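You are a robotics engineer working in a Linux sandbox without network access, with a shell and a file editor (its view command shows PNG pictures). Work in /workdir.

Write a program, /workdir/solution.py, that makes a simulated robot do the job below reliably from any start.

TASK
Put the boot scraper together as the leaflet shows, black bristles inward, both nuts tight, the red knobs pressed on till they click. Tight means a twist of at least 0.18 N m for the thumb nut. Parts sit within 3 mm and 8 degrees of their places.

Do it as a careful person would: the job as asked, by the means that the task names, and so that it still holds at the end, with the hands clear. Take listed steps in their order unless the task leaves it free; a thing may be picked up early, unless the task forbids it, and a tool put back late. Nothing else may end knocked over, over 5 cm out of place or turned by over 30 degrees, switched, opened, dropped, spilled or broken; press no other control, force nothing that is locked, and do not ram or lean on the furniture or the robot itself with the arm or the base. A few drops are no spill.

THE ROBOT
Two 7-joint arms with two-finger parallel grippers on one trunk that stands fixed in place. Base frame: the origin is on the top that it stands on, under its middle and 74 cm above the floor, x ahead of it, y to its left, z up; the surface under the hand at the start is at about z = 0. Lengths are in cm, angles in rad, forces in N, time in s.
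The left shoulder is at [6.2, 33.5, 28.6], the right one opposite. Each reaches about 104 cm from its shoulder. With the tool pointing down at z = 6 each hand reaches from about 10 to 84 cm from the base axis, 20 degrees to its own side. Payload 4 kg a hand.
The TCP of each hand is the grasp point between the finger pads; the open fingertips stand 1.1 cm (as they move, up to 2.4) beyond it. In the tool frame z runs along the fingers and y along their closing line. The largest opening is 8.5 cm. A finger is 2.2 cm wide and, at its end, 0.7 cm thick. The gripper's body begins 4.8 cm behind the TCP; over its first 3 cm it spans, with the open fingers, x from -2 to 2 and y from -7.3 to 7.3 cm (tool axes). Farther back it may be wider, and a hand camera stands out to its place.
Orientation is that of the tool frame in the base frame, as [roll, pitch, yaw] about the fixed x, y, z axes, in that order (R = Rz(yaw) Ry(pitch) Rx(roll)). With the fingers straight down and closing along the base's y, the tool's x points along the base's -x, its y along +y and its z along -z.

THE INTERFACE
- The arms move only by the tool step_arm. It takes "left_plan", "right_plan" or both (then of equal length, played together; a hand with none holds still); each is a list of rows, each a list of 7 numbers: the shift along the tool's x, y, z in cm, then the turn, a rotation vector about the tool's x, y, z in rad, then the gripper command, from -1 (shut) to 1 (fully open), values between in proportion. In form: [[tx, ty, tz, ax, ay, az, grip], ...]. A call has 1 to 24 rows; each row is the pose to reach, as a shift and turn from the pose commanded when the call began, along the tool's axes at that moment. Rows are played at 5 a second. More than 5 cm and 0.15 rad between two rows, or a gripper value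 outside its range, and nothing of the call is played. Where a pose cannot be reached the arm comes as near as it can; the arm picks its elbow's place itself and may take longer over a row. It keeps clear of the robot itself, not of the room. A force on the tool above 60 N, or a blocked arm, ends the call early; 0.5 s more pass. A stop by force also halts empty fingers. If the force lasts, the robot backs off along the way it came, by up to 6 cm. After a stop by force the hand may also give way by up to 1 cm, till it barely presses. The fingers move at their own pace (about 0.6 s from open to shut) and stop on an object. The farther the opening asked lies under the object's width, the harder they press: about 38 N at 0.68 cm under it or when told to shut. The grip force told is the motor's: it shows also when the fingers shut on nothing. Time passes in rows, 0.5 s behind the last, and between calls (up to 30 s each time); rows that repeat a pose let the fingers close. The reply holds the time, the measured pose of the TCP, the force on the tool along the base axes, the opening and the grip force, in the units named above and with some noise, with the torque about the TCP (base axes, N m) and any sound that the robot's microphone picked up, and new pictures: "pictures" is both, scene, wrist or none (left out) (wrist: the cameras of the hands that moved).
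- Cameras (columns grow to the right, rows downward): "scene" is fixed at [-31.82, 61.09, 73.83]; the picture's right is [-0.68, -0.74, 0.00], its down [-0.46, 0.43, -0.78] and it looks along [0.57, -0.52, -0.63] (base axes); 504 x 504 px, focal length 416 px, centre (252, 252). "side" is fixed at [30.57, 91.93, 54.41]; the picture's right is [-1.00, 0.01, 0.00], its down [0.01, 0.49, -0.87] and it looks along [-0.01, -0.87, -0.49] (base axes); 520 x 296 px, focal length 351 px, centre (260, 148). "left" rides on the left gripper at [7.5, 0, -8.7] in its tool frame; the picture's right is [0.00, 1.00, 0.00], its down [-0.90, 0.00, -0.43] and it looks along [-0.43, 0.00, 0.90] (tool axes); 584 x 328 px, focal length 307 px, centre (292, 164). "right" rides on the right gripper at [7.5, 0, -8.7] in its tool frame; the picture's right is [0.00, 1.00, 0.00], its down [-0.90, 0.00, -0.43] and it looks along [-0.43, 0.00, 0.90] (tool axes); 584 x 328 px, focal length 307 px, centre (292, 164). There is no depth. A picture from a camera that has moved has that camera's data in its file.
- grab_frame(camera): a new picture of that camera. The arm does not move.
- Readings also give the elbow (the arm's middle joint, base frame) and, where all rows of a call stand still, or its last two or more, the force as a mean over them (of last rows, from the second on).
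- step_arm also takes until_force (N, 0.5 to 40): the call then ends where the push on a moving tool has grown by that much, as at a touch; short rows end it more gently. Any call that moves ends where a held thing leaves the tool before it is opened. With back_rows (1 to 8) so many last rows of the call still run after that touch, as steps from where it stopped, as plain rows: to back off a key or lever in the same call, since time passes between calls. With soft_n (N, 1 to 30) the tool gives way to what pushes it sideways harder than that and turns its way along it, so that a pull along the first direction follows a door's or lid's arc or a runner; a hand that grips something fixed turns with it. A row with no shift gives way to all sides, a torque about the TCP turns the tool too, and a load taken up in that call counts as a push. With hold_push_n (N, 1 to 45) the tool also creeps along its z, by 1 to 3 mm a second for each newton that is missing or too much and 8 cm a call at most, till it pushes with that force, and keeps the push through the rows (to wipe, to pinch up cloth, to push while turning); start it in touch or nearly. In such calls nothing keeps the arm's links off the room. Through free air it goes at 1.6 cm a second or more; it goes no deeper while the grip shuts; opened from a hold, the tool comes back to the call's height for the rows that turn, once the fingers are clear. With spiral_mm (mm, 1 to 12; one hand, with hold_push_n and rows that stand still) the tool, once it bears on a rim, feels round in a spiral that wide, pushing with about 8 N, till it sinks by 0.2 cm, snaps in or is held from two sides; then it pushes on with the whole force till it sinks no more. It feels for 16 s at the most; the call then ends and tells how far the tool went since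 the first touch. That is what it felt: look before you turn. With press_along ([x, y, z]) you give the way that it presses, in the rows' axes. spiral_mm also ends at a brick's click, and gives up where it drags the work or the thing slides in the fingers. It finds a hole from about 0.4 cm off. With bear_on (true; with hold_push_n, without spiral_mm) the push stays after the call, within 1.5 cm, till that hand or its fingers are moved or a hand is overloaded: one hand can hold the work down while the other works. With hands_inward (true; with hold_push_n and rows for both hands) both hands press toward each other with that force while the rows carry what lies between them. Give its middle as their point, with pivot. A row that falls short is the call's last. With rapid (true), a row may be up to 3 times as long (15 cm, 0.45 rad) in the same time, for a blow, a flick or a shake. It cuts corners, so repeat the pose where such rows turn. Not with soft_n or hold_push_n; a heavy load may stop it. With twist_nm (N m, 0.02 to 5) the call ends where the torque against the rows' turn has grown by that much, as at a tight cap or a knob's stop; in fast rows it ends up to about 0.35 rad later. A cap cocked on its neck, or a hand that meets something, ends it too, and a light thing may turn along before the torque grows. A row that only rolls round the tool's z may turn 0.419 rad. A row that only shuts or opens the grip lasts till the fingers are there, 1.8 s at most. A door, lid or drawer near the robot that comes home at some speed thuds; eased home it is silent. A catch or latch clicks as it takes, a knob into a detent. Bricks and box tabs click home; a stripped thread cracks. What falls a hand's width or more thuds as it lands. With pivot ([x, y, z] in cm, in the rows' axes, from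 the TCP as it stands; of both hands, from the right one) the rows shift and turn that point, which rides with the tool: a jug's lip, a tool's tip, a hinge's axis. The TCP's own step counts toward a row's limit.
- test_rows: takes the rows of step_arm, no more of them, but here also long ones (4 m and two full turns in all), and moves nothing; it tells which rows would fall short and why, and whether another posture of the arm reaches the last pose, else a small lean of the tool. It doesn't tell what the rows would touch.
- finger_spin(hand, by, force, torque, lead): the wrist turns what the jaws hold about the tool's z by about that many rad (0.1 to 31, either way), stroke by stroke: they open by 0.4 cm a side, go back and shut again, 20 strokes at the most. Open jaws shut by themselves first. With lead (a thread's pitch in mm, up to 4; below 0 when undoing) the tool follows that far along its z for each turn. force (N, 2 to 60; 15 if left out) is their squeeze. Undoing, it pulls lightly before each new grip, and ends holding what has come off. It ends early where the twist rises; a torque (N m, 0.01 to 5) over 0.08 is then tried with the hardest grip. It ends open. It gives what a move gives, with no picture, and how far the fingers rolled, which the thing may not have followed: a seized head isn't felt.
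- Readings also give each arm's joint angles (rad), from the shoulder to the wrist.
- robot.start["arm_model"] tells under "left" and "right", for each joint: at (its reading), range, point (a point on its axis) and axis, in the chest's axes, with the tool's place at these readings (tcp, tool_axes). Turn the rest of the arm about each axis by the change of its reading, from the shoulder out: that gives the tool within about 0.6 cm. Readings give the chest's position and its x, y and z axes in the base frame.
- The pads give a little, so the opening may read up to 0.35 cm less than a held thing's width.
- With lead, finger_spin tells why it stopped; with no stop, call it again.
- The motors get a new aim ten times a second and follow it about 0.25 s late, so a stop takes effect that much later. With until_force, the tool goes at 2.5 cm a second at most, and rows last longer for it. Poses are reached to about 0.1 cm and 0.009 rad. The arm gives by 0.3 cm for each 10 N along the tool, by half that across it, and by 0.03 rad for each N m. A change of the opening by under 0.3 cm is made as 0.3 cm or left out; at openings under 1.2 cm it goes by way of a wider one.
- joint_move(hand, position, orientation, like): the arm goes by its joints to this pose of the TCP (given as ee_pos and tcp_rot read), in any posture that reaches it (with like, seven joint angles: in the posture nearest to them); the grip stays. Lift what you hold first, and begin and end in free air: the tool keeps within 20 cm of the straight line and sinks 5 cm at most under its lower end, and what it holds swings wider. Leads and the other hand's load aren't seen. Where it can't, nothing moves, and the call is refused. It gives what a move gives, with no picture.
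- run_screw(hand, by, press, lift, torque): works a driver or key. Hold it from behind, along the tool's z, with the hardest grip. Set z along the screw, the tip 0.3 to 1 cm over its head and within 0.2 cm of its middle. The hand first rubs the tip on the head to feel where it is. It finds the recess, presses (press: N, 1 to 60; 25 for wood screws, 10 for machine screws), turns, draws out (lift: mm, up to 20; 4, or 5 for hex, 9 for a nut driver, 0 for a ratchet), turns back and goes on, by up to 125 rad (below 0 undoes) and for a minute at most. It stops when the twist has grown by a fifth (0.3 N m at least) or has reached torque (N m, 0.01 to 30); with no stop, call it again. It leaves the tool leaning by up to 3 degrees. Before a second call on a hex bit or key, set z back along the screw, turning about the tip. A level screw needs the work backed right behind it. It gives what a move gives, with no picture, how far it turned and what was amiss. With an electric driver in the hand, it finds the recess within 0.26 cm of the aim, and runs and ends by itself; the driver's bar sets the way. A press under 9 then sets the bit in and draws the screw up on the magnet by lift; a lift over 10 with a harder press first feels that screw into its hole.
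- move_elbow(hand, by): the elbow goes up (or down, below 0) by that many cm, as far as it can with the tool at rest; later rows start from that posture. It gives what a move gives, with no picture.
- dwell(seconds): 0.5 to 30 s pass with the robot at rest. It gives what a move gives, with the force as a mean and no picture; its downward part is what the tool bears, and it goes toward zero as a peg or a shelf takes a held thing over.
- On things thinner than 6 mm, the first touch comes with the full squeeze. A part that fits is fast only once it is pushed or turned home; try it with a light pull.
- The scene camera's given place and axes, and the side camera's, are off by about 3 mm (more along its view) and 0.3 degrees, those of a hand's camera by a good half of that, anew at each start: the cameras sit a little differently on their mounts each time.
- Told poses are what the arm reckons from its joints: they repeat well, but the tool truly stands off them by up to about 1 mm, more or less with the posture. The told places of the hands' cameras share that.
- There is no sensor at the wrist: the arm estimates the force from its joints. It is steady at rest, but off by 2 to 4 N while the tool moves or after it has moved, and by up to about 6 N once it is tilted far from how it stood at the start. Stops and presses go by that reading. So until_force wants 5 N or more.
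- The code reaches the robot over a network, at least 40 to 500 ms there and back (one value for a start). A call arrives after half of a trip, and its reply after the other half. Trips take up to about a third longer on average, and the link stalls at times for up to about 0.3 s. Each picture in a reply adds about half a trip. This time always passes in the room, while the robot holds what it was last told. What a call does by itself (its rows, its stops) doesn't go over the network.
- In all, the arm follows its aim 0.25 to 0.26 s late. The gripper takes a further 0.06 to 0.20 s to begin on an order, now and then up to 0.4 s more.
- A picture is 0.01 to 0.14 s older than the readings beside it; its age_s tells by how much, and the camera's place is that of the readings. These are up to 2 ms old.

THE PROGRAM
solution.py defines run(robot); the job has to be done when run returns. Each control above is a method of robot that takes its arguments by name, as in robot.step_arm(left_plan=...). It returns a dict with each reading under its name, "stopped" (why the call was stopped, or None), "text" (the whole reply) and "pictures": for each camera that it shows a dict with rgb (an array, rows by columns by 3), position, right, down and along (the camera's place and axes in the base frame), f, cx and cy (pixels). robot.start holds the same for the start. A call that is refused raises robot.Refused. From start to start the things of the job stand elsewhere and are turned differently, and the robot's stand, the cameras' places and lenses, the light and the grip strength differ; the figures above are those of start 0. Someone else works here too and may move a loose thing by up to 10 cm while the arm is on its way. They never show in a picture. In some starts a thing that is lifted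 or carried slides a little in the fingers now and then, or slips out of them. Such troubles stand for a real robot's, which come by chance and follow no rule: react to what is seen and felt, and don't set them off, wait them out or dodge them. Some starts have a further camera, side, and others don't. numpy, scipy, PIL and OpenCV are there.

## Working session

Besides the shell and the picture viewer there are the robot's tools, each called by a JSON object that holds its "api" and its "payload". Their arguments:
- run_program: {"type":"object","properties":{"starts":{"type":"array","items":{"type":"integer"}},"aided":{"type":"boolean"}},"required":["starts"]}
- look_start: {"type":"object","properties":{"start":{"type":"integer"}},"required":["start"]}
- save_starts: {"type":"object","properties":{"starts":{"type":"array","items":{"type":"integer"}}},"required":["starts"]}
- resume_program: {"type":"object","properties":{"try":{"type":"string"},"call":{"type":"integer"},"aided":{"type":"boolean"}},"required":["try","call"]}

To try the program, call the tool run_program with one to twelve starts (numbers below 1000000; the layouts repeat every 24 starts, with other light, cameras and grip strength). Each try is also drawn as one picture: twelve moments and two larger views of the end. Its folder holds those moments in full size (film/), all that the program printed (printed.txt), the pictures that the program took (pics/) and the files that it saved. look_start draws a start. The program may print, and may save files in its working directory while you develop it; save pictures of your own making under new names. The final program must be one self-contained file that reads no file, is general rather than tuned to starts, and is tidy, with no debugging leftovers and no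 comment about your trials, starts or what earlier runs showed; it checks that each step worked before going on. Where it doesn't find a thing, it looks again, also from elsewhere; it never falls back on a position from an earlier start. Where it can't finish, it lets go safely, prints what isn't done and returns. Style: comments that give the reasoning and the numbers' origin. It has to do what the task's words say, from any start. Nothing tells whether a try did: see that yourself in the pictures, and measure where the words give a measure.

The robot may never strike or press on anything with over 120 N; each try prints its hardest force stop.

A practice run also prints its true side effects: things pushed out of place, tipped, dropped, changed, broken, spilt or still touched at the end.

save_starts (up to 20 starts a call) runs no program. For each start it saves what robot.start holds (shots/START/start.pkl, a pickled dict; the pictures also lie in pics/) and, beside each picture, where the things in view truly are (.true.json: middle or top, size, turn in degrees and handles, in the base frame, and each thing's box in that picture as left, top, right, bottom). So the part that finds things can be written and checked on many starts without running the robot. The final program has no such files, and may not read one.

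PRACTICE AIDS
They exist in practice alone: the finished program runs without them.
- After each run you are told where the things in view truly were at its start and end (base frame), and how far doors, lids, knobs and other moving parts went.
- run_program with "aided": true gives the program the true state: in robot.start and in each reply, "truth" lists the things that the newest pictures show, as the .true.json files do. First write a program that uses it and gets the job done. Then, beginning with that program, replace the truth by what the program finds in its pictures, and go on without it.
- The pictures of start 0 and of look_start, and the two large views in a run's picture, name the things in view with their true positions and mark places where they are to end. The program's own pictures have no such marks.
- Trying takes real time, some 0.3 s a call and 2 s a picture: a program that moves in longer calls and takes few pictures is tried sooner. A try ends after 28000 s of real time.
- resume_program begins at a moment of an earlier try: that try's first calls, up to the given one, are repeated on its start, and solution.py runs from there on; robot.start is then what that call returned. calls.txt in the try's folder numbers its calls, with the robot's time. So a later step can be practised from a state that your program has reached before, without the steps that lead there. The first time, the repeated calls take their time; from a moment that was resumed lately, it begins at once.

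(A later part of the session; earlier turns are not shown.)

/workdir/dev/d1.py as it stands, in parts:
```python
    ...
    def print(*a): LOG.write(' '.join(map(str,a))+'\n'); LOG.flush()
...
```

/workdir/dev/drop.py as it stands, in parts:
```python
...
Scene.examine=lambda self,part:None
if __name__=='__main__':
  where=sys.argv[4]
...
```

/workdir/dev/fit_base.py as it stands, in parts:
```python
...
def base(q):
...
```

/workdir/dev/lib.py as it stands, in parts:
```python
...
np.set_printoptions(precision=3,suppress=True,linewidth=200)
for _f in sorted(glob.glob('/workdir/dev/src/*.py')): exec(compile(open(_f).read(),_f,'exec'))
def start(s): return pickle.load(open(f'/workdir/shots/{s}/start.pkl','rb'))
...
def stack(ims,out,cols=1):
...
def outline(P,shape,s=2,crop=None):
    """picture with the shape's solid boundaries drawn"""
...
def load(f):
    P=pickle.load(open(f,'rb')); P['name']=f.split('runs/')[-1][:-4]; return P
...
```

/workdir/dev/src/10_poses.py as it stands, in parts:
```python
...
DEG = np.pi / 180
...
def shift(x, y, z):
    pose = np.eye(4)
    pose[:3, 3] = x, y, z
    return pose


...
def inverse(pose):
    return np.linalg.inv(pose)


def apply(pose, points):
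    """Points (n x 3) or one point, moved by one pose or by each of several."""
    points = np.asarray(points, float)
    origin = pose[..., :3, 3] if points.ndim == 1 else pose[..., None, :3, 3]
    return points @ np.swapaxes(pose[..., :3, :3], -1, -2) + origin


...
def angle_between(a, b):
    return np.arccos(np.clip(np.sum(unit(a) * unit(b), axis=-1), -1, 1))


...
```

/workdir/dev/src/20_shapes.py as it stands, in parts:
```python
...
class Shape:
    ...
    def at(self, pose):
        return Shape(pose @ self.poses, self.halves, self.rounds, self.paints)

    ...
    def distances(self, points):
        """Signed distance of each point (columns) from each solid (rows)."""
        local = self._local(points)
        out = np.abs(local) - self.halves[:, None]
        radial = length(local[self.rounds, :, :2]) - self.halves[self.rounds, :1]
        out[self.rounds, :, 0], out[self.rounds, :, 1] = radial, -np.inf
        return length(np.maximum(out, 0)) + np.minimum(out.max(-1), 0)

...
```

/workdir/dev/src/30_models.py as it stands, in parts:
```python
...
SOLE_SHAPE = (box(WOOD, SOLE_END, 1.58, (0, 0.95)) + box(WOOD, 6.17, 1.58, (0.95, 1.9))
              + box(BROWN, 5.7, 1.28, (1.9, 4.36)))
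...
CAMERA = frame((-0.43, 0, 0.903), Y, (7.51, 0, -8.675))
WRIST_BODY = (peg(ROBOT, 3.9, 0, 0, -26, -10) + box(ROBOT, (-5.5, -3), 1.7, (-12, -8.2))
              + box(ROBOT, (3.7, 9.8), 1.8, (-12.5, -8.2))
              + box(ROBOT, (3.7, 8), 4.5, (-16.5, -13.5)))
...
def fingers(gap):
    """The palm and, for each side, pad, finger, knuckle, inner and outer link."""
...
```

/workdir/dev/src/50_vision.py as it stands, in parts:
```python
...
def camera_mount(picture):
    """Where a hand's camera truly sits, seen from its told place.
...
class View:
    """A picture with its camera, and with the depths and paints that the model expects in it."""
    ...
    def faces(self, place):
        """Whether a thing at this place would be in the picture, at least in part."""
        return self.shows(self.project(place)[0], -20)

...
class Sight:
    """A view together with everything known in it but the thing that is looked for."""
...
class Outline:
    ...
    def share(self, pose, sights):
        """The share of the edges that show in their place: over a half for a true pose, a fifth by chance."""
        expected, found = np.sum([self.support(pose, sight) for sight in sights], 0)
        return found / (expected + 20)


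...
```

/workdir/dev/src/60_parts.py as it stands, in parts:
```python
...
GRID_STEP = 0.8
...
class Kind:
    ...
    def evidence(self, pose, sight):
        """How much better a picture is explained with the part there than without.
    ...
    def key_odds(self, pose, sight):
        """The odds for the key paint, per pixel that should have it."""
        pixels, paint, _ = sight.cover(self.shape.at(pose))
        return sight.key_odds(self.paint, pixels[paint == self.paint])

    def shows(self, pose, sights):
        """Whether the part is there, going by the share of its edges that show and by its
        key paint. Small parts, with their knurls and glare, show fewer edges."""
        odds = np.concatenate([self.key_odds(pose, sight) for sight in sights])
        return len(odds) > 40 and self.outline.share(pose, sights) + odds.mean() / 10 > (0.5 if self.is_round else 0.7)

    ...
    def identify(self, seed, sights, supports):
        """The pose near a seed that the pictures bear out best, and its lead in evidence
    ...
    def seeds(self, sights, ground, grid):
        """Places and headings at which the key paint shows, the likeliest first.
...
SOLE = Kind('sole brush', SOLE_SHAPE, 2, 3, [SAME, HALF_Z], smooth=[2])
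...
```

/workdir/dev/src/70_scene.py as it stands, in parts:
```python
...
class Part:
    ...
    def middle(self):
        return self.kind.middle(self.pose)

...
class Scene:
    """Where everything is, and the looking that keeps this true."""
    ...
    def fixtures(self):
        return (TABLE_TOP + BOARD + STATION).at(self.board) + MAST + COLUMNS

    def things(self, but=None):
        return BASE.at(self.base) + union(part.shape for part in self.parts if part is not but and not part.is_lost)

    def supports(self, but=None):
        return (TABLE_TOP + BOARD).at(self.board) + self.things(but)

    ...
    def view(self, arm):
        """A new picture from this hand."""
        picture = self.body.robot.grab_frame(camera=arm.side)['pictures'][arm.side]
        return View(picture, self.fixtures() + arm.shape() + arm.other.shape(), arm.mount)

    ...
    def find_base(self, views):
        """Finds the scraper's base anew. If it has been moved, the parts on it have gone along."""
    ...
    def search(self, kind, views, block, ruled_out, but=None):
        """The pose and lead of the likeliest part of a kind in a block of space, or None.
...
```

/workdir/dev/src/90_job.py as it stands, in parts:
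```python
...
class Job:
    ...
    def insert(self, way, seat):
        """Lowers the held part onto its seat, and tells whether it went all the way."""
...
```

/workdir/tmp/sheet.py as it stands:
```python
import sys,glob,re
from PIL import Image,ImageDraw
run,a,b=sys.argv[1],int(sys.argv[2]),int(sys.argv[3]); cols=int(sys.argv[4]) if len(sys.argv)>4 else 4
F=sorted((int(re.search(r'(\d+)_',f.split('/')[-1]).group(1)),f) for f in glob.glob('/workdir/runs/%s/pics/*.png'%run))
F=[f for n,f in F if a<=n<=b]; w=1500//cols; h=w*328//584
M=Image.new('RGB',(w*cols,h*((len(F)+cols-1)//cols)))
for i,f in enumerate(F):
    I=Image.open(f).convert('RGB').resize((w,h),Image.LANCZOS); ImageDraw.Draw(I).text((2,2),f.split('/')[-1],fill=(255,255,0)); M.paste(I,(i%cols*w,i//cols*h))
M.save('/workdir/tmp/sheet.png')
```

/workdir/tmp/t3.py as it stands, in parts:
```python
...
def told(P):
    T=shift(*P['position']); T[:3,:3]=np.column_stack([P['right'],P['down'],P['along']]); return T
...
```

View /workdir/tmp/sheet.png

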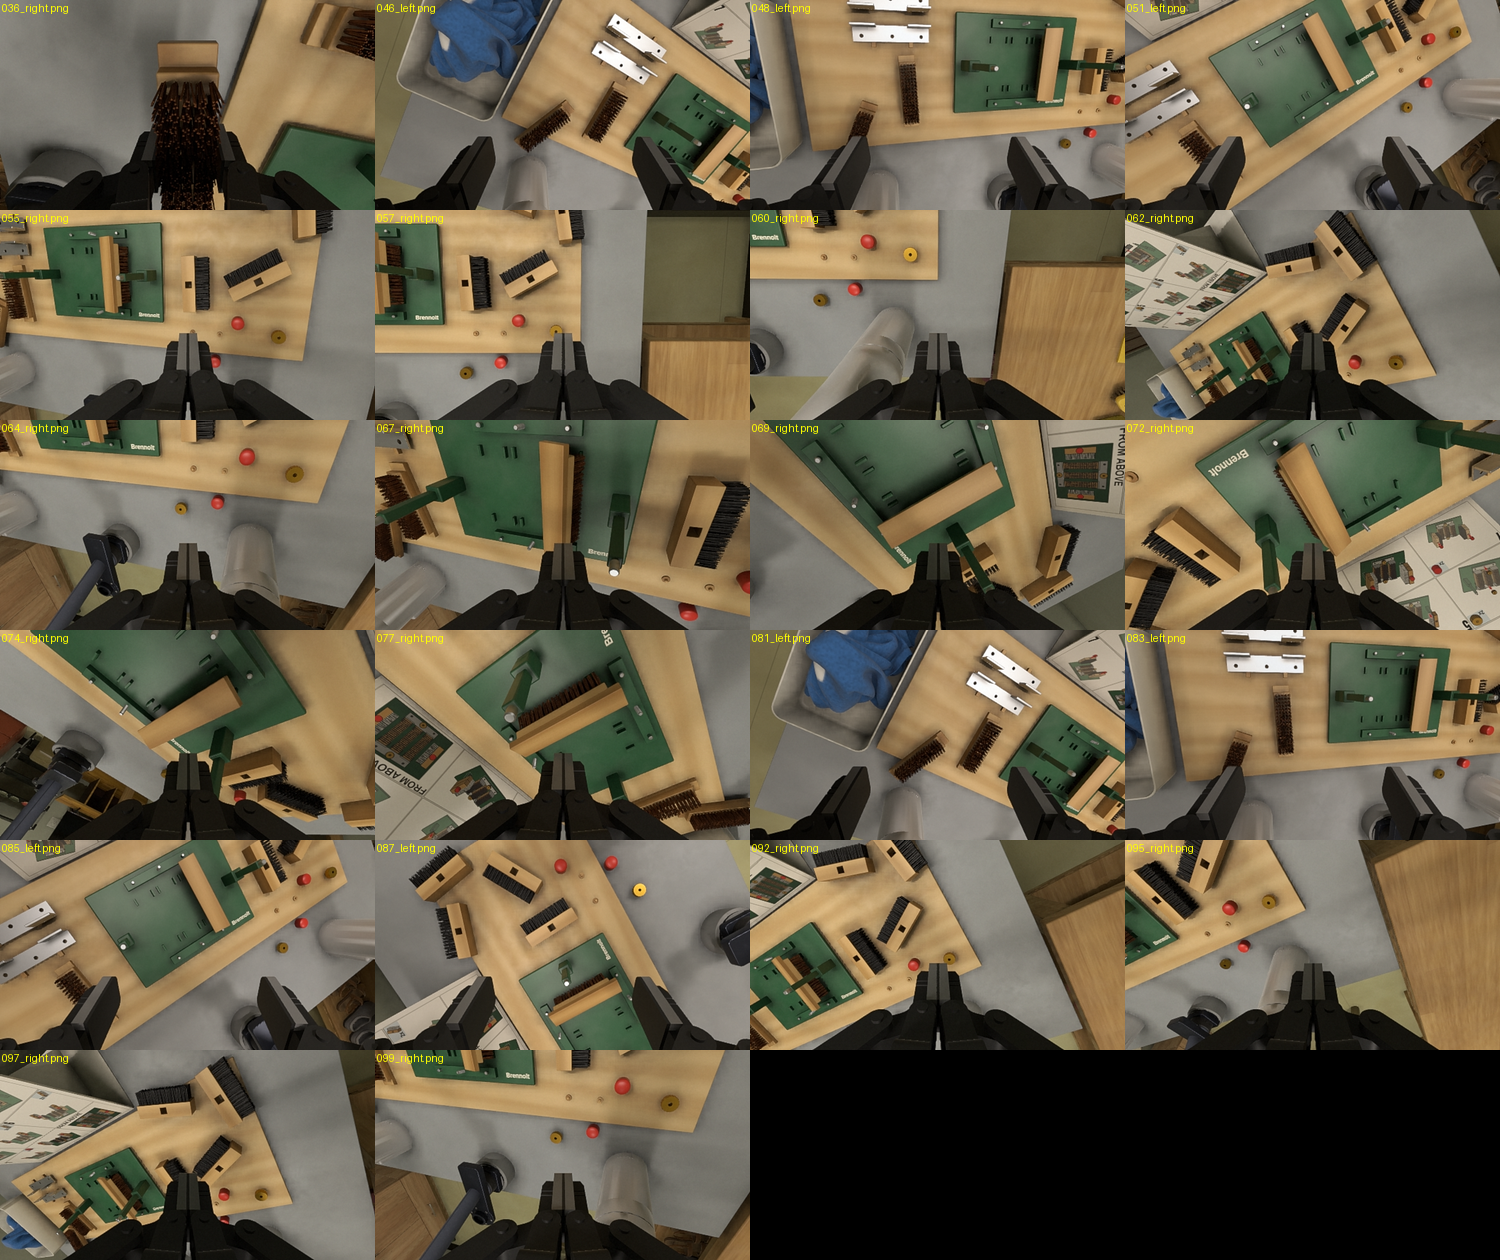

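```bash
cd /workdir; cat dev/src/50_vision.py
```

```text
# --------------------------------------------------------------- pictures
# A pixel's colour is taken as (log r/g, log g/b, mean log), so that the camera's
# cast and exposure are an offset, which the table and the board in view reveal.
# Each paint is a mix of a few looks (lit, shaded, glaring), measured in pictures:
# share, mean colour, spread.
LOOKS = {
    TABLE: [(.8, (.01, .00, 4.95), (.03, .03, .25)), (.2, (.02, .02, 4.40), (.05, .06, .35))],
    PLANK: [(.75, (.17, .30, 5.05), (.035, .05, .2)), (.2, (.18, .33, 4.55), (.045, .07, .35)),
            (.05, (.08, .27, 5.30), (.07, .06, .15))],
    WOOD: [(.45, (.20, .33, 5.00), (.05, .07, .22)), (.5, (.30, .48, 4.30), (.06, .09, .35)),
           (.05, (.08, .28, 5.30), (.07, .07, .15))],
    GREEN: [(.6, (-.30, .26, 4.40), (.10, .08, .28)), (.2, (-.12, .12, 4.95), (.07, .06, .25)),
            (.2, (-.20, .40, 3.80), (.18, .10, .35))],
    RED: [(.5, (1.0, .17, 4.45), (.14, .10, .25)), (.25, (.90, .25, 3.95), (.15, .14, .22)),
          (.25, (.62, .10, 4.85), (.17, .10, .25))],
    BRASS: [(.45, (.27, 1.0, 4.55), (.06, .14, .40)), (.2, (.35, 1.12, 4.10), (.10, .26, .35)),
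            (.1, (.20, .66, 4.60), (.04, .10, .30)), (.15, (.08, .72, 5.35), (.10, .22, .20)),
            (.1, (.00, .06, 5.52), (.04, .10, .12))],
    STEEL: [(.7, (.01, .01, 5.20), (.04, .04, .35)), (.25, (.12, .18, 4.55), (.08, .12, .25)),
            (.05, (-.10, .15, 4.40), (.10, .10, .35))],
    BLACK: [(.7, (.04, .03, 3.50), (.06, .07, .42)), (.3, (.14, .22, 3.70), (.07, .12, .40))],
    BROWN: [(.85, (.44, .36, 3.50), (.11, .11, .35)), (.15, (.27, .25, 3.80), (.09, .12, .35))],
    HOLE: [(.6, (.30, .55, 3.40), (.12, .25, .50)), (.4, (1.25, .15, 3.25), (.22, .08, .33))],
    OTHER: [(.5, (.05, .08, 4.80), (.08, .12, .50)), (.5, (.20, .30, 4.20), (.40, .40, .80))],
    ROBOT: [(.6, (.04, .05, 3.60), (.07, .10, .45)), (.4, (.03, .03, 4.90), (.05, .07, .35))],
}
COLOUR_LOW, COLOUR_STEP, COLOUR_CELLS = np.array([-0.8, -0.4, 2.3]), np.array([0.025, 0.025, 0.1]), (88, 88, 36)
SURE = 3.0  # the most that one pixel may count, as a log likelihood ratio


@functools.lru_cache(None)
def colour_table():
    """The log likelihood of each paint (rows) for each cell of colour space."""
    axes = [low + step * np.arange(n) for low, step, n in zip(COLOUR_LOW, COLOUR_STEP, COLOUR_CELLS)]
    table = np.full((len(PAINTS),) + COLOUR_CELLS, 0.05)  # any paint may look like anything, rarely
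    for paint, looks in LOOKS.items():
        for share, means, spreads in looks:
            bells = [np.exp(-0.5 * ((x - m) / s) ** 2) / (2.507 * s) for x, m, s in zip(axes, means, spreads)]
            table[paint] += share * np.einsum('i,j,k->ijk', *bells)
    return np.log(table).reshape(len(PAINTS), -1).astype(np.float32)


def camera_mount(picture):
    """Where a hand's camera truly sits, seen from its told place.

    The open pads are in view at a known place. The side of each is a light strip
    between dark faces; the camera is where the strips' edges show the most contrast.
    """
    inner, outer, rear = 4.42, 4.97, -2.61
    edges = [((PAD_HALF, s * y, z), s * inward * Y) for s in SIGNS
             for y, inward in ((inner, 1), (outer, -1)) for z in np.linspace(rear + 0.2, 0.2, 12)]
    edges += [((PAD_HALF, s * y, rear), Z) for s in SIGNS for y in np.linspace(inner + 0.12, outer - 0.12, 8)]
    points, inward = map(np.array, zip(*edges))
    points = apply(inverse(CAMERA), np.r_[points + 0.03 * inward, points - 0.03 * inward])
    tone = cv2.GaussianBlur(np.log(np.asarray(picture['rgb'], np.float32).mean(-1) + 10), (0, 0), 0.8)
    best = np.zeros(3)
    for step, n in ((0.06, 12), (0.015, 5)):
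        places = best + step * np.mgrid[-n:n + 1, -n:n + 1, -n:n + 1].reshape(3, -1).T
        local = points - places[:, None]
        pixels = picture['f'] * local[..., :2] / local[..., 2:] + (picture['cx'] - 0.5, picture['cy'] - 0.5)
        light, dark = np.split(cv2.remap(tone, pixels.astype(np.float32), None, cv2.INTER_LINEAR), 2, 1)
        best = places[np.clip(light - dark, -0.3, 0.3).mean(1).argmax()]
    return shift(*best)


class View:
    """A picture with its camera, and with the depths and paints that the model expects in it."""

    def __init__(self, picture, surroundings, mount=np.eye(4)):
        self.told = shift(*picture['position'])
        self.told[:3, :3] = Rotation.from_matrix(
            np.column_stack([picture['right'], picture['down'], picture['along']])).as_matrix()
        self.pose = self.told @ mount
        self.focal, self.centre = picture['f'], np.array([picture['cx'], picture['cy']], float)
        rgb = np.asarray(picture['rgb'], np.float32) + 10  # 10 is about the noise in the dark
        self.size = np.array(rgb.shape[1::-1])
        self.tone = cv2.GaussianBlur(np.sqrt(rgb), (0, 0), 0.6)
        shape = tuple(self.size[::-1] // 2)
        self.backdrop = self.draw(surroundings, (np.full(shape, np.inf), np.full(shape, OTHER)))
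        # The robot's outline is only roughly known, so 4 px round it count as hidden.
        depth, paint = self.backdrop
        robot = ndimage.minimum_filter(np.where(paint == ROBOT, depth, np.inf), 5)
        paint[robot < depth], depth[robot < depth] = ROBOT, robot[robot < depth]

        red, green, blue = np.moveaxis(np.log(cv2.GaussianBlur(rgb, (0, 0), 0.8)), -1, 0)
        colours = np.stack([red - green, green - blue, (red + green + blue) / 3], -1)
        self.cells = self.colour_cells(colours - self.colour_cast(colours[1::2, 1::2]))

    def colour_cast(self, colours):
        """The picture's colour offset, from the pixels that should be table or board and look it."""
        offsets = np.concatenate([colours[self.backdrop[1] == paint] - LOOKS[paint][0][1]
                                  for paint in (TABLE, PLANK)])
        offsets = offsets[np.all(np.abs(offsets) < (0.15, 0.15, 0.7), 1)]
        return np.median(offsets, 0) if len(offsets) > 500 else np.zeros(3)

    @staticmethod
    def colour_cells(colours):
        index = np.moveaxis(np.rint((colours - COLOUR_LOW) / COLOUR_STEP).astype(int), -1, 0)
        return np.ravel_multi_index(tuple(index), COLOUR_CELLS, mode='clip').astype(np.int32)

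    @property
    def eye(self):
        return self.pose[:3, 3]

    def project(self, points):
        """Pixel (column, row) and depth of points."""
        local = (points - self.eye) @ self.pose[:3, :3]
        depth = np.maximum(local[..., 2], 1e-3)
        return self.centre + self.focal * local[..., :2] / depth[..., None], depth

    def rays(self, pixels):
        """Rays through pixels, so long that each advances the depth by one."""
        return (pixels - self.centre) / self.focal @ self.pose[:3, :2].T + self.pose[:3, 2]

    def shows(self, pixels, border=2):
        return np.all((pixels > border) & (pixels < self.size - border), -1)

    def faces(self, place):
        """Whether a thing at this place would be in the picture, at least in part."""
        return self.shows(self.project(place)[0], -20)

    def read(self, image, pixels):
        """Nearest values of a map of the picture, at any resolution."""
        size = np.array(image.shape[1::-1])
        index = np.clip(pixels * size / self.size, 0, size - 1).astype(int)
        return image[index[..., 1], index[..., 0]]

    def window(self, corners):
        """The picture's pixel box (low, high) that holds these corners' hull."""
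        pixels, depth = self.project(corners.reshape(-1, 3))
        if depth.max() < 1:
            return np.zeros(2), np.zeros(2)
        return np.clip(pixels.min(0), 0, self.size), np.clip(pixels.max(0), 0, self.size)

    def draw(self, shape, onto):
        """Half-size maps of depth and paint, with a shape drawn into them."""
        depth, paint = onto[0].copy(), onto[1].copy()
        for k, corners in enumerate(shape.corners()):
            low, high = self.window(corners)
            (left, top), (right, bottom) = (low / 2).astype(int), np.ceil(high / 2).astype(int)
            area = np.s_[top:bottom, left:right]
            if depth[area].size:
                pixels = 2.0 * np.moveaxis(np.mgrid[area][::-1], 0, -1) + 1
                enter = shape[k:k + 1].spans(self.eye, self.rays(pixels.reshape(-1, 2)))[0]
                enter = enter.reshape(pixels.shape[:2])
                nearer = (enter > 0) & (enter < depth[area])
                depth[area][nearer], paint[area][nearer] = enter[nearer], shape.paints[k]
        return depth, paint

    def odds(self, paint, rival, pixels):
        """How much better one paint explains these pixels than another does."""
        cells = self.read(self.cells, pixels)
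        return np.clip(colour_table()[paint, cells] - colour_table()[rival, cells], -SURE, SURE)


class Sight:
    """A view together with everything known in it but the thing that is looked for."""

    def __init__(self, view, others=Shape()):
        self.view = view
        self.depth, self.paint = view.draw(others, view.backdrop)

    def unhidden(self, pixels, depth):
        """Whether these points should show. Things touch what they lie on, hence the 0.7 cm."""
        slack = np.where(self.view.read(self.paint, pixels) == ROBOT, 0.0, 0.7)
        return self.view.shows(pixels) & (depth < self.view.read(self.depth, pixels) + slack)

    def odds(self, paint, pixels):
        """The odds for a paint against the one that is expected there."""
        return self.view.odds(paint, self.view.read(self.paint, pixels), pixels)

    def key_odds(self, paint, pixels):
        """The same, but also against the paints of all other parts."""
        rivals = {WOOD, RED, BRASS, BLACK, BROWN} - {paint}
        return np.min([self.odds(paint, pixels)] + [self.view.odds(paint, r, pixels) + 0.5 for r in rivals], 0)

    def cover(self, shape):
        """Pixels in which a shape would show, its paint in each, and the area that each stands for."""
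        low, high = self.view.window(shape.corners())
        step = max(1.0, np.sqrt(np.prod(high - low) / 4000))
        pixels = np.stack(np.meshgrid(*(np.arange(int(a) + 0.5, b, step) for a, b in zip(low, high))), -1)
        pixels = pixels.reshape(-1, 2)
        depth, paint = shape.cast(self.view.eye, self.view.rays(pixels))
        seen = self.unhidden(pixels, depth) & np.isfinite(depth)
        return pixels[seen], paint[seen], step ** 2


class Outline:
    """A shape's edges, to be matched to pictures. Smooth solids show only against other paints."""

    def __init__(self, shape, step, smooth=()):
        self.shape, self.step, self.smooth = shape, step, smooth
        self.samples = shape.edges(step)
        low, high = shape.bounds()
        self.middle = (low.min(0) + high.max(0)) / 2
        self.radius = length(high.max(0) - self.middle)

    def expected(self, pose, sight):
        """The edge samples that should show, as points, pixels, normals, lengths in px,
        and the paints before and beyond each."""
        view, shape = sight.view, self.shape.at(pose)
        flanks = self.shape.flanks(apply(inverse(pose), view.eye), self.step)
        points, directions, sizes, solids = map(np.concatenate, zip(self.samples, flanks))
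        points = apply(pose, points)
        pixels, depth = view.project(points)
        tangents = view.project(points + (directions * sizes[:, None]) @ pose[:3, :3].T)[0] - pixels
        keep = sight.unhidden(pixels, depth) & (length(tangents) > 0.5)
        keep[keep] = shape.cast(view.eye, view.rays(pixels[keep]))[0] > depth[keep] - 0.06
        points, pixels, tangents = points[keep], pixels[keep], tangents[keep]
        normals = unit(tangents[:, ::-1] * (1, -1))
        beside = np.concatenate([pixels - 1.2 * normals, pixels + 1.2 * normals])
        depth, paints = shape.cast(view.eye, view.rays(beside))
        paints = np.where(np.isfinite(depth), paints, view.read(sight.paint, beside)).reshape(2, -1)
        keep = (paints[0] != paints[1]) | ~np.isin(solids[keep], self.smooth)
        return points[keep], pixels[keep], normals[keep], length(tangents[keep]), paints[:, keep]

    def measure(self, pose, sight, reach):
        """Looks for each edge sample within a reach (cm) across itself.

        The edge is where the tone steps most and the two paints part best. Returned:
        the points, how their pixels move across the edge per cm, the offsets found (px),
        how distinct each is (0 to 1), the lengths (px) and the expected scatter (px).
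        """
        view = sight.view
        points, pixels, normals, sizes, paints = self.expected(pose, sight)
        if not len(points):
            return points, points, sizes, sizes, sizes, sizes
        depth = view.project(points)[1]
        scale = view.focal / depth
        width = np.clip(reach * scale, 1.5, 22)[:, None]
        steps = np.arange(-np.ceil(width.max()) - 1.5, np.ceil(width.max()) + 2, 0.5)
        lines = pixels[:, None] + steps[:, None] * normals[:, None]
        aside = normals[:, None, ::-1] * (1, -1) * np.clip(sizes / 3, 0.5, 2)[:, None, None]
        tone, odds = 0, 0
        for line in (lines - aside, lines, lines + aside):
            tone += cv2.remap(view.tone, (line - 0.5).astype(np.float32), None, cv2.INTER_LINEAR,
                              borderMode=cv2.BORDER_REPLICATE) / 3
            odds += view.odds(paints[0, :, None], paints[1, :, None], line) / 3
        slope = length(tone[:, 2:] - tone[:, :-2])
        parting = (np.cumsum(odds, 1) - odds / 2)[:, 1:-1] / (2 * SURE)
        steps = steps[1:-1]
        merit = 0.7 * parting + 2.0 * np.sqrt(slope) - 1.5 * (steps / width) ** 2
        merit[np.abs(steps) > width] = -np.inf
        # The steepest place within a pixel of the best one, to a fraction by a parabola.
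        rows, best = np.arange(len(points)), merit.argmax(1)
        best = np.where(np.abs(steps - steps[best, None]) <= 1, slope, -1).argmax(1).clip(1, len(steps) - 2)
        before, peak, after = (slope[rows, best + i] for i in (-1, 0, 1))
        offsets = steps[best] + np.clip(0.25 * (after - before) / np.maximum(2 * peak - before - after, 1e-3),
                                        -0.25, 0.25)
        distinct = np.clip((peak - 0.12) / 0.5, 0, 1) * (np.abs(offsets) < width[:, 0] + 0.6)
        # Bristles are ragged by 1.2 mm; other edges are as true as their bevels.
        ragged = np.isin(paints, (BLACK, BROWN)).any(0)
        scatter = 0.45 + np.where(ragged, 0.12, 0.012) * scale
        across = normals @ view.pose[:3, :2].T
        along = np.sum(normals * (pixels - view.centre), 1)[:, None] / view.focal * view.pose[:3, 2]
        return points, (across - along) * scale[:, None], offsets, distinct, sizes, scatter

    def fit(self, pose, sights, reaches, prior=None):
        """Moves the pose onto the edges seen, searching less widely each round.

        A prior is (pose, information matrix of a twist about the shape's middle).
        """
        for reach in reaches:
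            centre = apply(pose, self.middle)
            found = [self.measure(pose, sight, reach) for sight in sights]
            points, gains, offsets, distinct, sizes, scatter = map(np.concatenate, zip(*found))
            slopes = np.c_[gains, np.cross(points - centre, gains)]
            # Neighbouring pixels err alike, so 6 px of edge count as one reading.
            weights = distinct * np.minimum(sizes / 6, 1) / scatter ** 2
            tolerance = 1.5 * scatter + 0.3 * reach * length(gains)
            damping = np.diag(np.repeat([1, self.radius ** 2], 3)) / reach ** 2
            pull, information = np.zeros(6), np.zeros((6, 6))
            if prior is not None:
                information = prior[1]
                pull = information @ twist_between(pose, prior[0], centre)
            twist = np.zeros(6)
            for _ in range(4):
                robust = weights / (1 + ((offsets - slopes @ twist) / tolerance) ** 2) ** 2
                twist = np.linalg.solve(slopes.T * robust @ slopes + damping + information,
                                        slopes.T * robust @ offsets + pull)
            pose = twisted(pose, twist, centre)
        return pose

    def support(self, pose, sight):
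        """The length (px) of the edges that should show, and of those that do, in their place."""
        _, _, offsets, distinct, sizes, scatter = self.measure(pose, sight, 0.3)
        return sizes.sum(), np.sum(sizes * distinct * np.exp(-0.5 * (offsets / (1.5 * scatter)) ** 2))

    def share(self, pose, sights):
        """The share of the edges that show in their place: over a half for a true pose, a fifth by chance."""
        expected, found = np.sum([self.support(pose, sight) for sight in sights], 0)
        return found / (expected + 20)


def belief(pose, shifts, turns, axes=np.eye(3)):
    """A prior for Outline.fit, from standard deviations along and about three axes."""
    information = np.zeros((6, 6))
    information[:3, :3] = axes / np.square(shifts) @ axes.T
    information[3:, 3:] = axes / np.square(turns) @ axes.T
    return pose, information
```

```bash
cd /workdir; export OMP_NUM_THREADS=1; cat > dev/plain.py <<'E'
"""scenes from the pictures of a plain (unlogged) run"""
import sys; sys.path.insert(0,'/workdir/dev')
from lib import *
def pic(run,n,side=None):
    f=glob.glob('/workdir/runs/%s/pics/%03d_%s.png'%(run,n,side or '*'))[0]
    P=json.load(open(f[:-3]+'json')); P['rgb']=np.array(Image.open(f).convert('RGB')); P['side']=f.split('_')[-1][:-4]; P['name']=' '*9+str(n); return P
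def scene(B):
    sc=Scene.__new__(Scene); sc.base=B; sc.board=B; sc.parts=[]; sc.failures=[]; sc.phantoms=[]; return sc
@functools.lru_cache(None)
def mount(run,side): return camera_mount(pic(run,0,side))
def pview(run,n,sc,gap):
    P=pic(run,n); told=shift(*P['position']); told[:3,:3]=np.column_stack([P['right'],P['down'],P['along']])
    v=View(P,sc.fixtures()+(fingers(gap[P['side']])+WRIST_BODY).at(told@inverse(CAMERA)),mount(run,P['side'])); v.P=P; return v
def tilt(p): return angle_between(p[:3,2],Z)/DEG
E
cat > tmp/r610.py <<'E'
import sys,time; sys.path.insert(0,'/workdir/dev')
from plain import *
run='032_start610'; gap={'left':8.5,'right':0}
sc=scene(shift(34,1,0))
far=[pview(run,n,sc,gap) for n in (46,48,51,55,57)]
sc.find_base(far); print(sc.base[:3,3])
near=[pview(run,n,sc,gap) for n in (67,69,72,74,77)]
def report(views,block):
    heights, xs, ys = np.mgrid[slice(*block[2], 1.5), slice(*block[0], GRID_STEP), slice(*block[1], GRID_STEP)]
    grid=apply(sc.board, np.stack([xs, ys, heights], -1)); sights=[Sight(v,sc.things()) for v in views]
    out=[]
    for seed in itertools.islice(SOLE.seeds(sights,sc.board,grid),3):
        t=time.time(); showing=[s for s in sights if s.view.faces(seed[:3,3])]
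        pose,lead=SOLE.identify(seed,showing,sc.supports())
        gaps=(sc.fixtures()+sc.things()).distances(apply(pose,SOLE.points)).min(0)
        odds=np.concatenate([SOLE.key_odds(pose,s) for s in showing])
        print('  seed',seed[:3,3],'->',SOLE.middle(pose),'tilt %.0f pitch %.0f lead %.0f ev %.0f'%(tilt(pose),np.arcsin(pose[2,0])/DEG,lead,sum(SOLE.evidence(pose,s) for s in showing)),'gap %.2f %.2f'%(gaps.min(),np.mean(gaps<-.2)),'share %.2f odds %.2f n %d'%(SOLE.outline.share(pose,showing),odds.mean(),len(odds)),SOLE.shows(pose,showing),'%.1fs'%(time.time()-t)); out.append(pose)
    return out
if __name__=='__main__':
    blk=((-11,11),(-15,7),(1,10))
    print('far'); report(far,blk)
    for k in (2,3,5):
        print('near',k); p=report(near[:k],blk)
    stack([outline(v.P,SOLE_SHAPE.at(v.told@inverse(v.pose)@p[0]),1.2) for v in near[:4]],'tmp/sheet.png',2)
E
python3 tmp/r610.py
```

```text
[34.076  1.024  0.   ]
far
near 2
  seed [33.4 -5.2  2.5] -> [33.981 -4.399  4.929] tilt 158 pitch -0 lead 812 ev 2369 gap 0.00 0.00 share 0.84 odds 2.11 n 548 True 1.4s
near 3
near 5Traceback (most recent call last):
  File "/workdir/tmp/r610.py", line 24, in <module>
    stack([outline(v.P,SOLE_SHAPE.at(v.told@inverse(v.pose)@p[0]),1.2) for v in near[:4]],'tmp/sheet.png',2)
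                                                            ~^^^
IndexError: list index out of range
```

View /workdir/runs/032_start601/film.png

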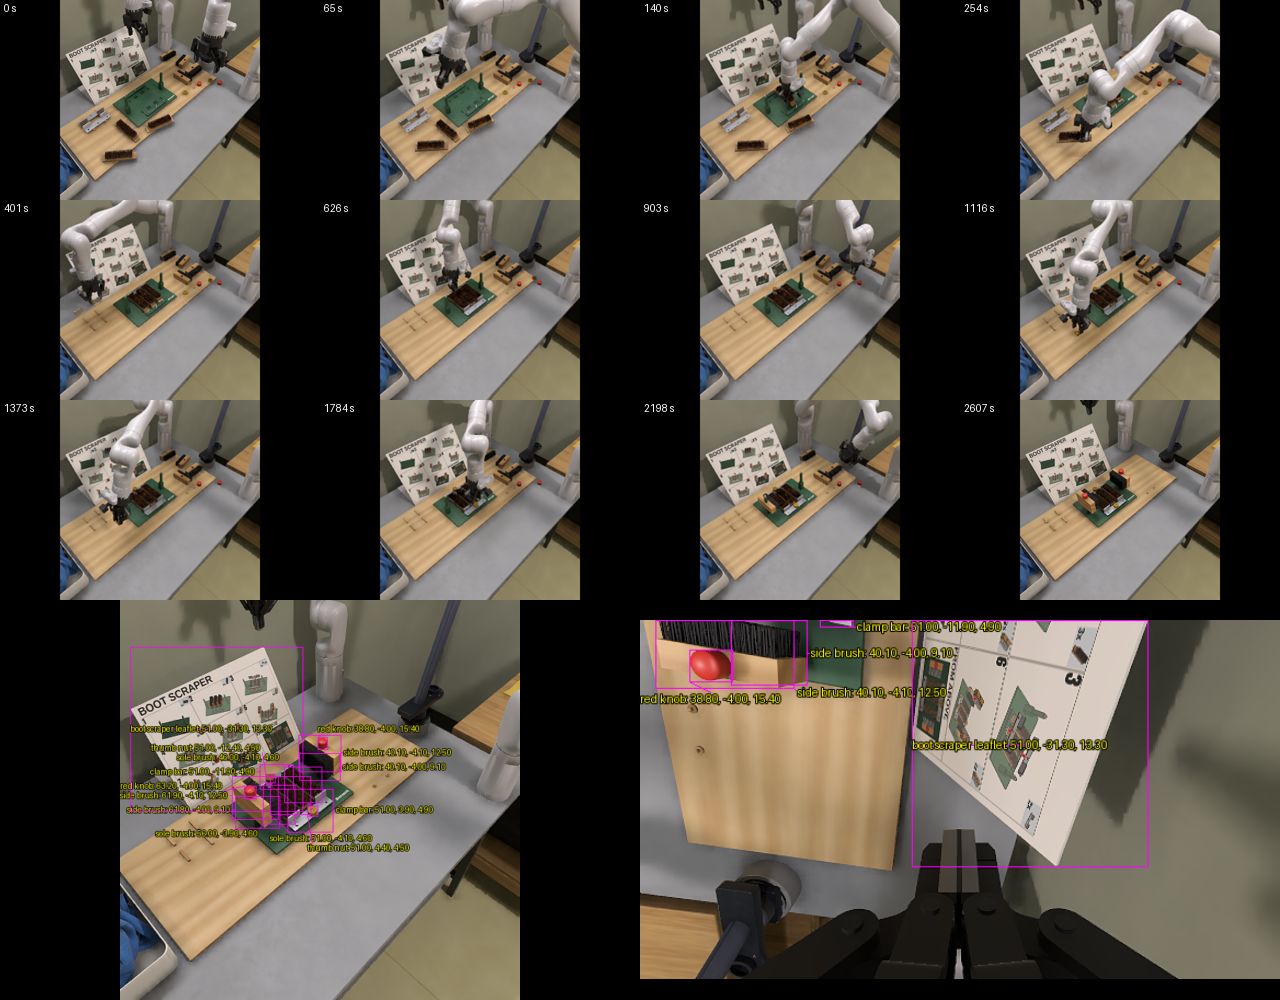

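```bash
cd /workdir; export OMP_NUM_THREADS=1; cat > tmp/lst.py <<'E'
import sys; sys.path.insert(0,'/workdir/dev')
from plain import *
import re
run=sys.argv[1]
F=sorted((int(re.search(r'(\d+)_',f.split('/')[-1]).group(1)),f) for f in glob.glob('/workdir/runs/%s/pics/*.json'%run))[4:]
T=[l.split()[1] for l in open('/workdir/runs/%s/calls.txt'%run) if 'grab' in l]
print(' '.join('%d%s@%.0f:%.0f'%(n,f.split('_')[-1][0],float(t),json.load(open(f))['position'][2]) for (n,f),t in zip(F,T)))
E
python3 tmp/lst.py 032_start601
```

```text
5l@15:43 7l@18:44 10l@21:43 12l@24:43 15l@26:42 18l@48:25 21l@54:28 26l@60:22 28l@62:43 31l@65:44 33l@68:43 36l@72:43 38l@75:42 41l@94:25 43l@98:28 49l@111:20 57l@124:21 64l@134:17 66l@137:16 78l@154:19 81l@160:24 83l@163:25 85l@167:25 90l@176:20 97l@188:20 103l@196:17 105l@199:16 117l@216:19 119l@219:24 121l@223:25 124l@228:28 129l@241:16 136l@254:17 141l@264:14 143l@267:12 155l@284:16 158l@290:24 161l@297:25 164l@302:25 171r@318:20 177r@331:21 183r@346:19 185r@349:17 192r@361:20 194r@366:20 196r@370:25 198r@378:25 203r@388:20 209r@401:21 215r@416:19 217r@419:17 224r@432:20 226r@435:20 228r@439:20 230r@443:20 235r@451:19 242r@468:43 244r@471:44 246r@474:38 249r@477:43 251r@480:43 253r@493:20 255r@497:20 260r@507:20 266r@520:22 270r@525:17 272r@528:15 279r@540:19 281r@544:21 285r@550:19 462r@888:22 464r@892:20 467r@900:20 470r@904:20 473r@917:20 475r@921:20 479r@930:20 485r@942:21 496r@962:21 498r@971:21 502r@979:21 509r@991:43 511r@994:44 513r@998:38 515r@1000:43 517r@1003:43 520r@1015:21 522r@1020:21 526r@1029:21 532r@1041:22 540r@1056:21 544r@1063:21 548r@1072:21 554r@1084:22 562r@1099:21 564r@1104:21 568r@1113:21 575r@1125:22 583r@1140:21 585r@1145:21 589r@1154:21 595r@1166:22 604r@1182:21 606r@1188:21 610r@1197:21 616r@1209:22 624r@1224:21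 626r@1229:21 631r@1238:21 637r@1250:22 645r@1265:21 647r@1270:21 651r@1279:21 657r@1291:22 666r@1306:21 668r@1311:21 672r@1320:21 678r@1332:22 686r@1346:21 688r@1352:21 692r@1361:21 699r@1373:22 707r@1388:21 709r@1393:21 713r@1402:21 719r@1414:22 727r@1429:21 729r@1435:21 733r@1444:21 740r@1456:22 748r@1470:21 750r@1475:21 754r@1484:21 760r@1496:22 768r@1512:21 770r@1518:21 775r@1527:21 782r@1540:43 784r@1542:44 786r@1546:38 788r@1548:43 790r@1551:43 792r@1566:21 794r@1569:21 798r@1584:17 804r@1596:18 813r@1611:21 815r@1619:21 820r@1634:17 827r@1649:38 829r@1652:43 831r@1655:38 833r@1658:43 835r@1661:43 837r@1676:20 840r@1681:20 846r@1695:13 852r@1707:14 861r@1728:21 863r@1732:23 867r@1740:18 873r@1753:19 876r@1758:17 878r@1761:16 884r@1772:20 886r@1776:21 891r@1785:19 1062r@2127:21 1064r@2132:20 1066r@2136:25 1068r@2140:25 1072r@2149:22 1078r@2162:23 1082r@2170:32 1084r@2172:31 1091r@2189:27 1094r@2195:25 1097r@2199:25 1099r@2203:25 1104r@2212:20 1110r@2225:21 1114r@2233:30 1116r@2236:28 1123r@2252:25 1126r@2258:25 1129r@2263:24 1131r@2267:24 1135r@2273:20 1141r@2285:21 1145r@2292:30 1147r@2295:28 1153r@2308:28 1155r@2313:28 1159r@2319:24 1161r@2323:24 1165r@2337:12 1170r@2350:20 1172r@2357:24 1176r@2367:21 1182r@2380:23 1191r@2402:25 1193r@2407:25 1197r@2414:20 1203r@2427:21 1208r@2441:30 1210r@2444:28 1216r@2457:28 1218r@2461:28 1221r@2466:20 1223r@2470:20 1227r@2477:20 1233r@2489:21 1236r@2494:29 1238r@2497:28 1244r@2509:31 1246r@2514:35 1250r@2520:32 1256r@2536:20 1259r@2543:20 1263r@2549:19 1269r@2561:20 1272r@2566:30 1274r@2568:28 1281r@2580:31 1283r@2583:31 1287r@2590:32
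```

```bash
cd /workdir; export OMP_NUM_THREADS=1; python3 tmp/sheet.py 032_start601 467 606 5
```

```text
(no output)
```

View /workdir/tmp/sheet.png

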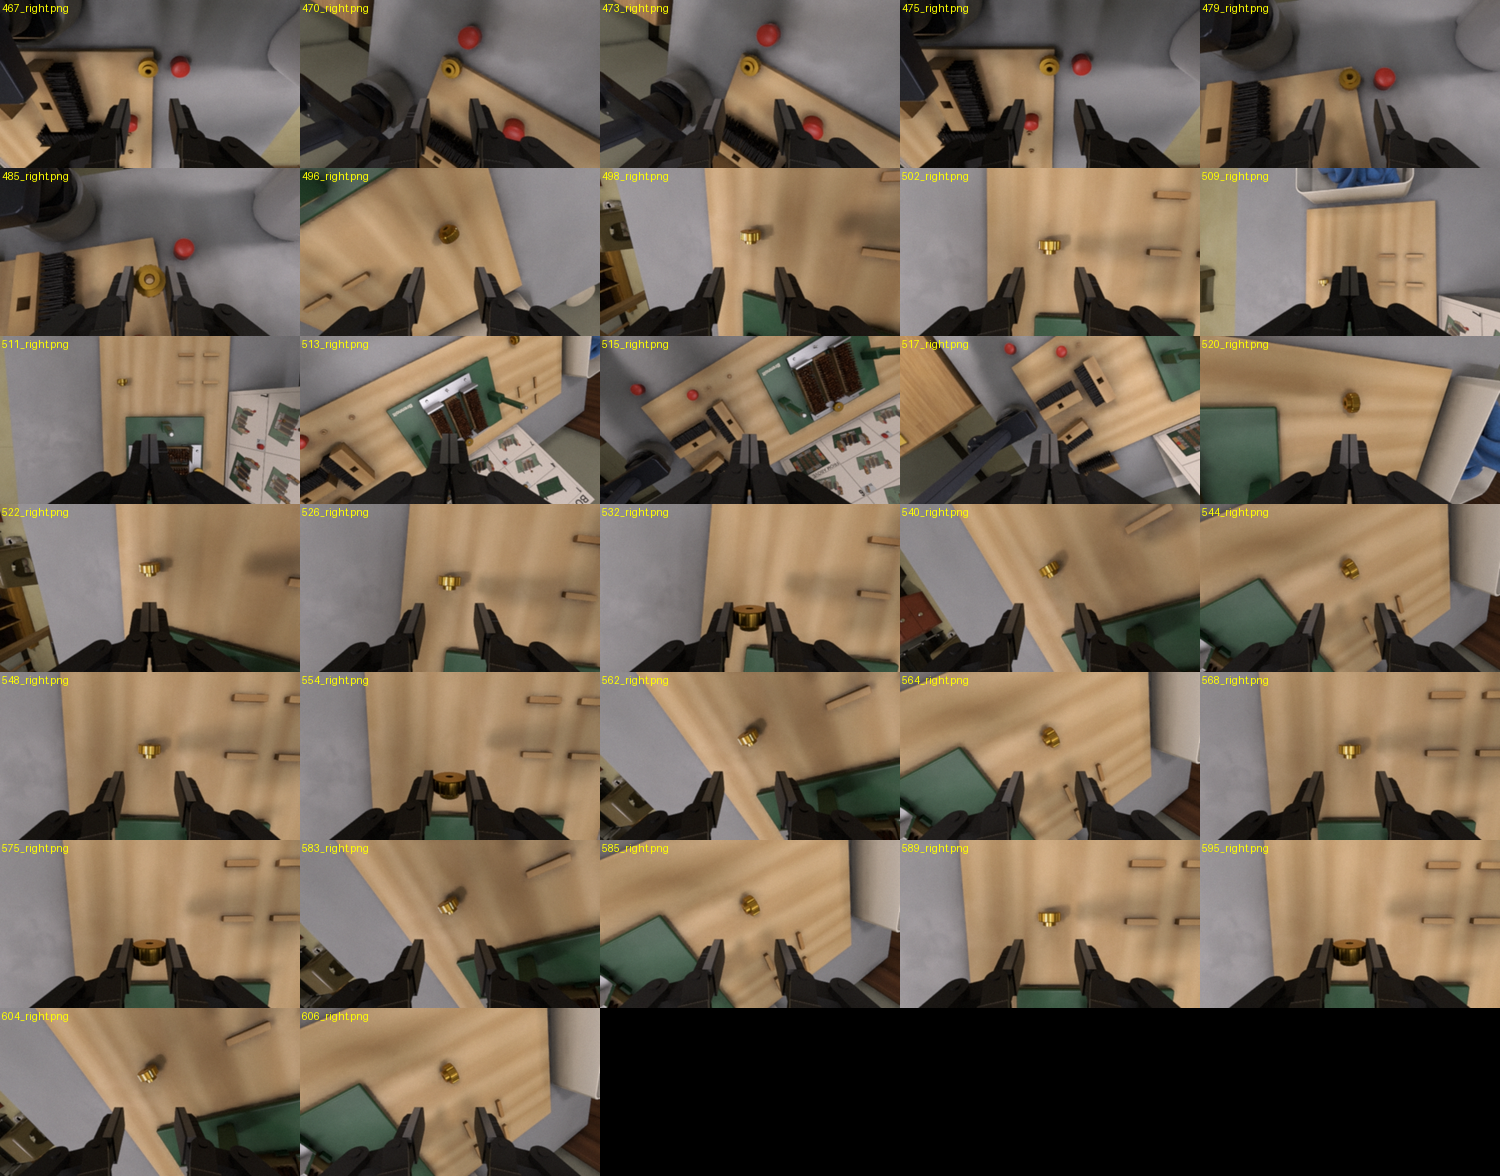

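```bash
cd /workdir; export OMP_NUM_THREADS=1; python3 tmp/sheet.py 032_start601 760 880 5; awk '$2>1518 && $2<1660' runs/032_start601/calls.txt | awk '{printf "%s:%s:%s ",$1,$2,substr($4,1,5)}'
```

```text
713:1521.8:step_ 714:1525.8:joint 715:1526.3:test_ 716:1526.8:grab_ 717:1529.8:step_ 718:1531.7:step_ 719:1533.4:step_ 720:1534.9:step_ 721:1536.7:step_ 722:1538.9:joint 723:1539.5:grab_ 724:1541.8:joint 725:1542.3:grab_ 726:1545.4:joint 727:1545.9:grab_ 728:1548.1:joint 729:1548.5:grab_ 730:1550.7:joint 731:1551.2:grab_ 732:1565.0:joint 733:1565.5:grab_ 734:1568.9:joint 735:1569.3:grab_ 736:1573.7:step_ 737:1582.7:joint 738:1583.1:test_ 739:1583.6:grab_ 740:1586.8:step_ 741:1588.7:step_ 742:1590.4:step_ 743:1591.8:step_ 744:1595.5:step_ 745:1596.0:grab_ 746:1598.5:joint 747:1599.1:test_ 748:1601.2:step_ 749:1603.6:step_ 750:1605.2:step_ 751:1608.2:step_ 752:1610.4:joint 753:1610.8:grab_ 754:1618.9:joint 755:1619.3:grab_ 756:1623.4:step_ 757:1632.1:joint 758:1633.5:joint 759:1634.0:test_ 760:1634.4:grab_ 761:1637.4:step_ 762:1639.4:step_ 763:1641.2:step_ 764:1642.6:step_ 765:1645.5:step_ 766:1648.6:joint 767:1649.1:grab_ 768:1651.5:joint 769:1652.0:grab_ 770:1654.9:joint 771:1655.3:grab_ 772:1658.0:joint 773:1658.5:grab_ 
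```

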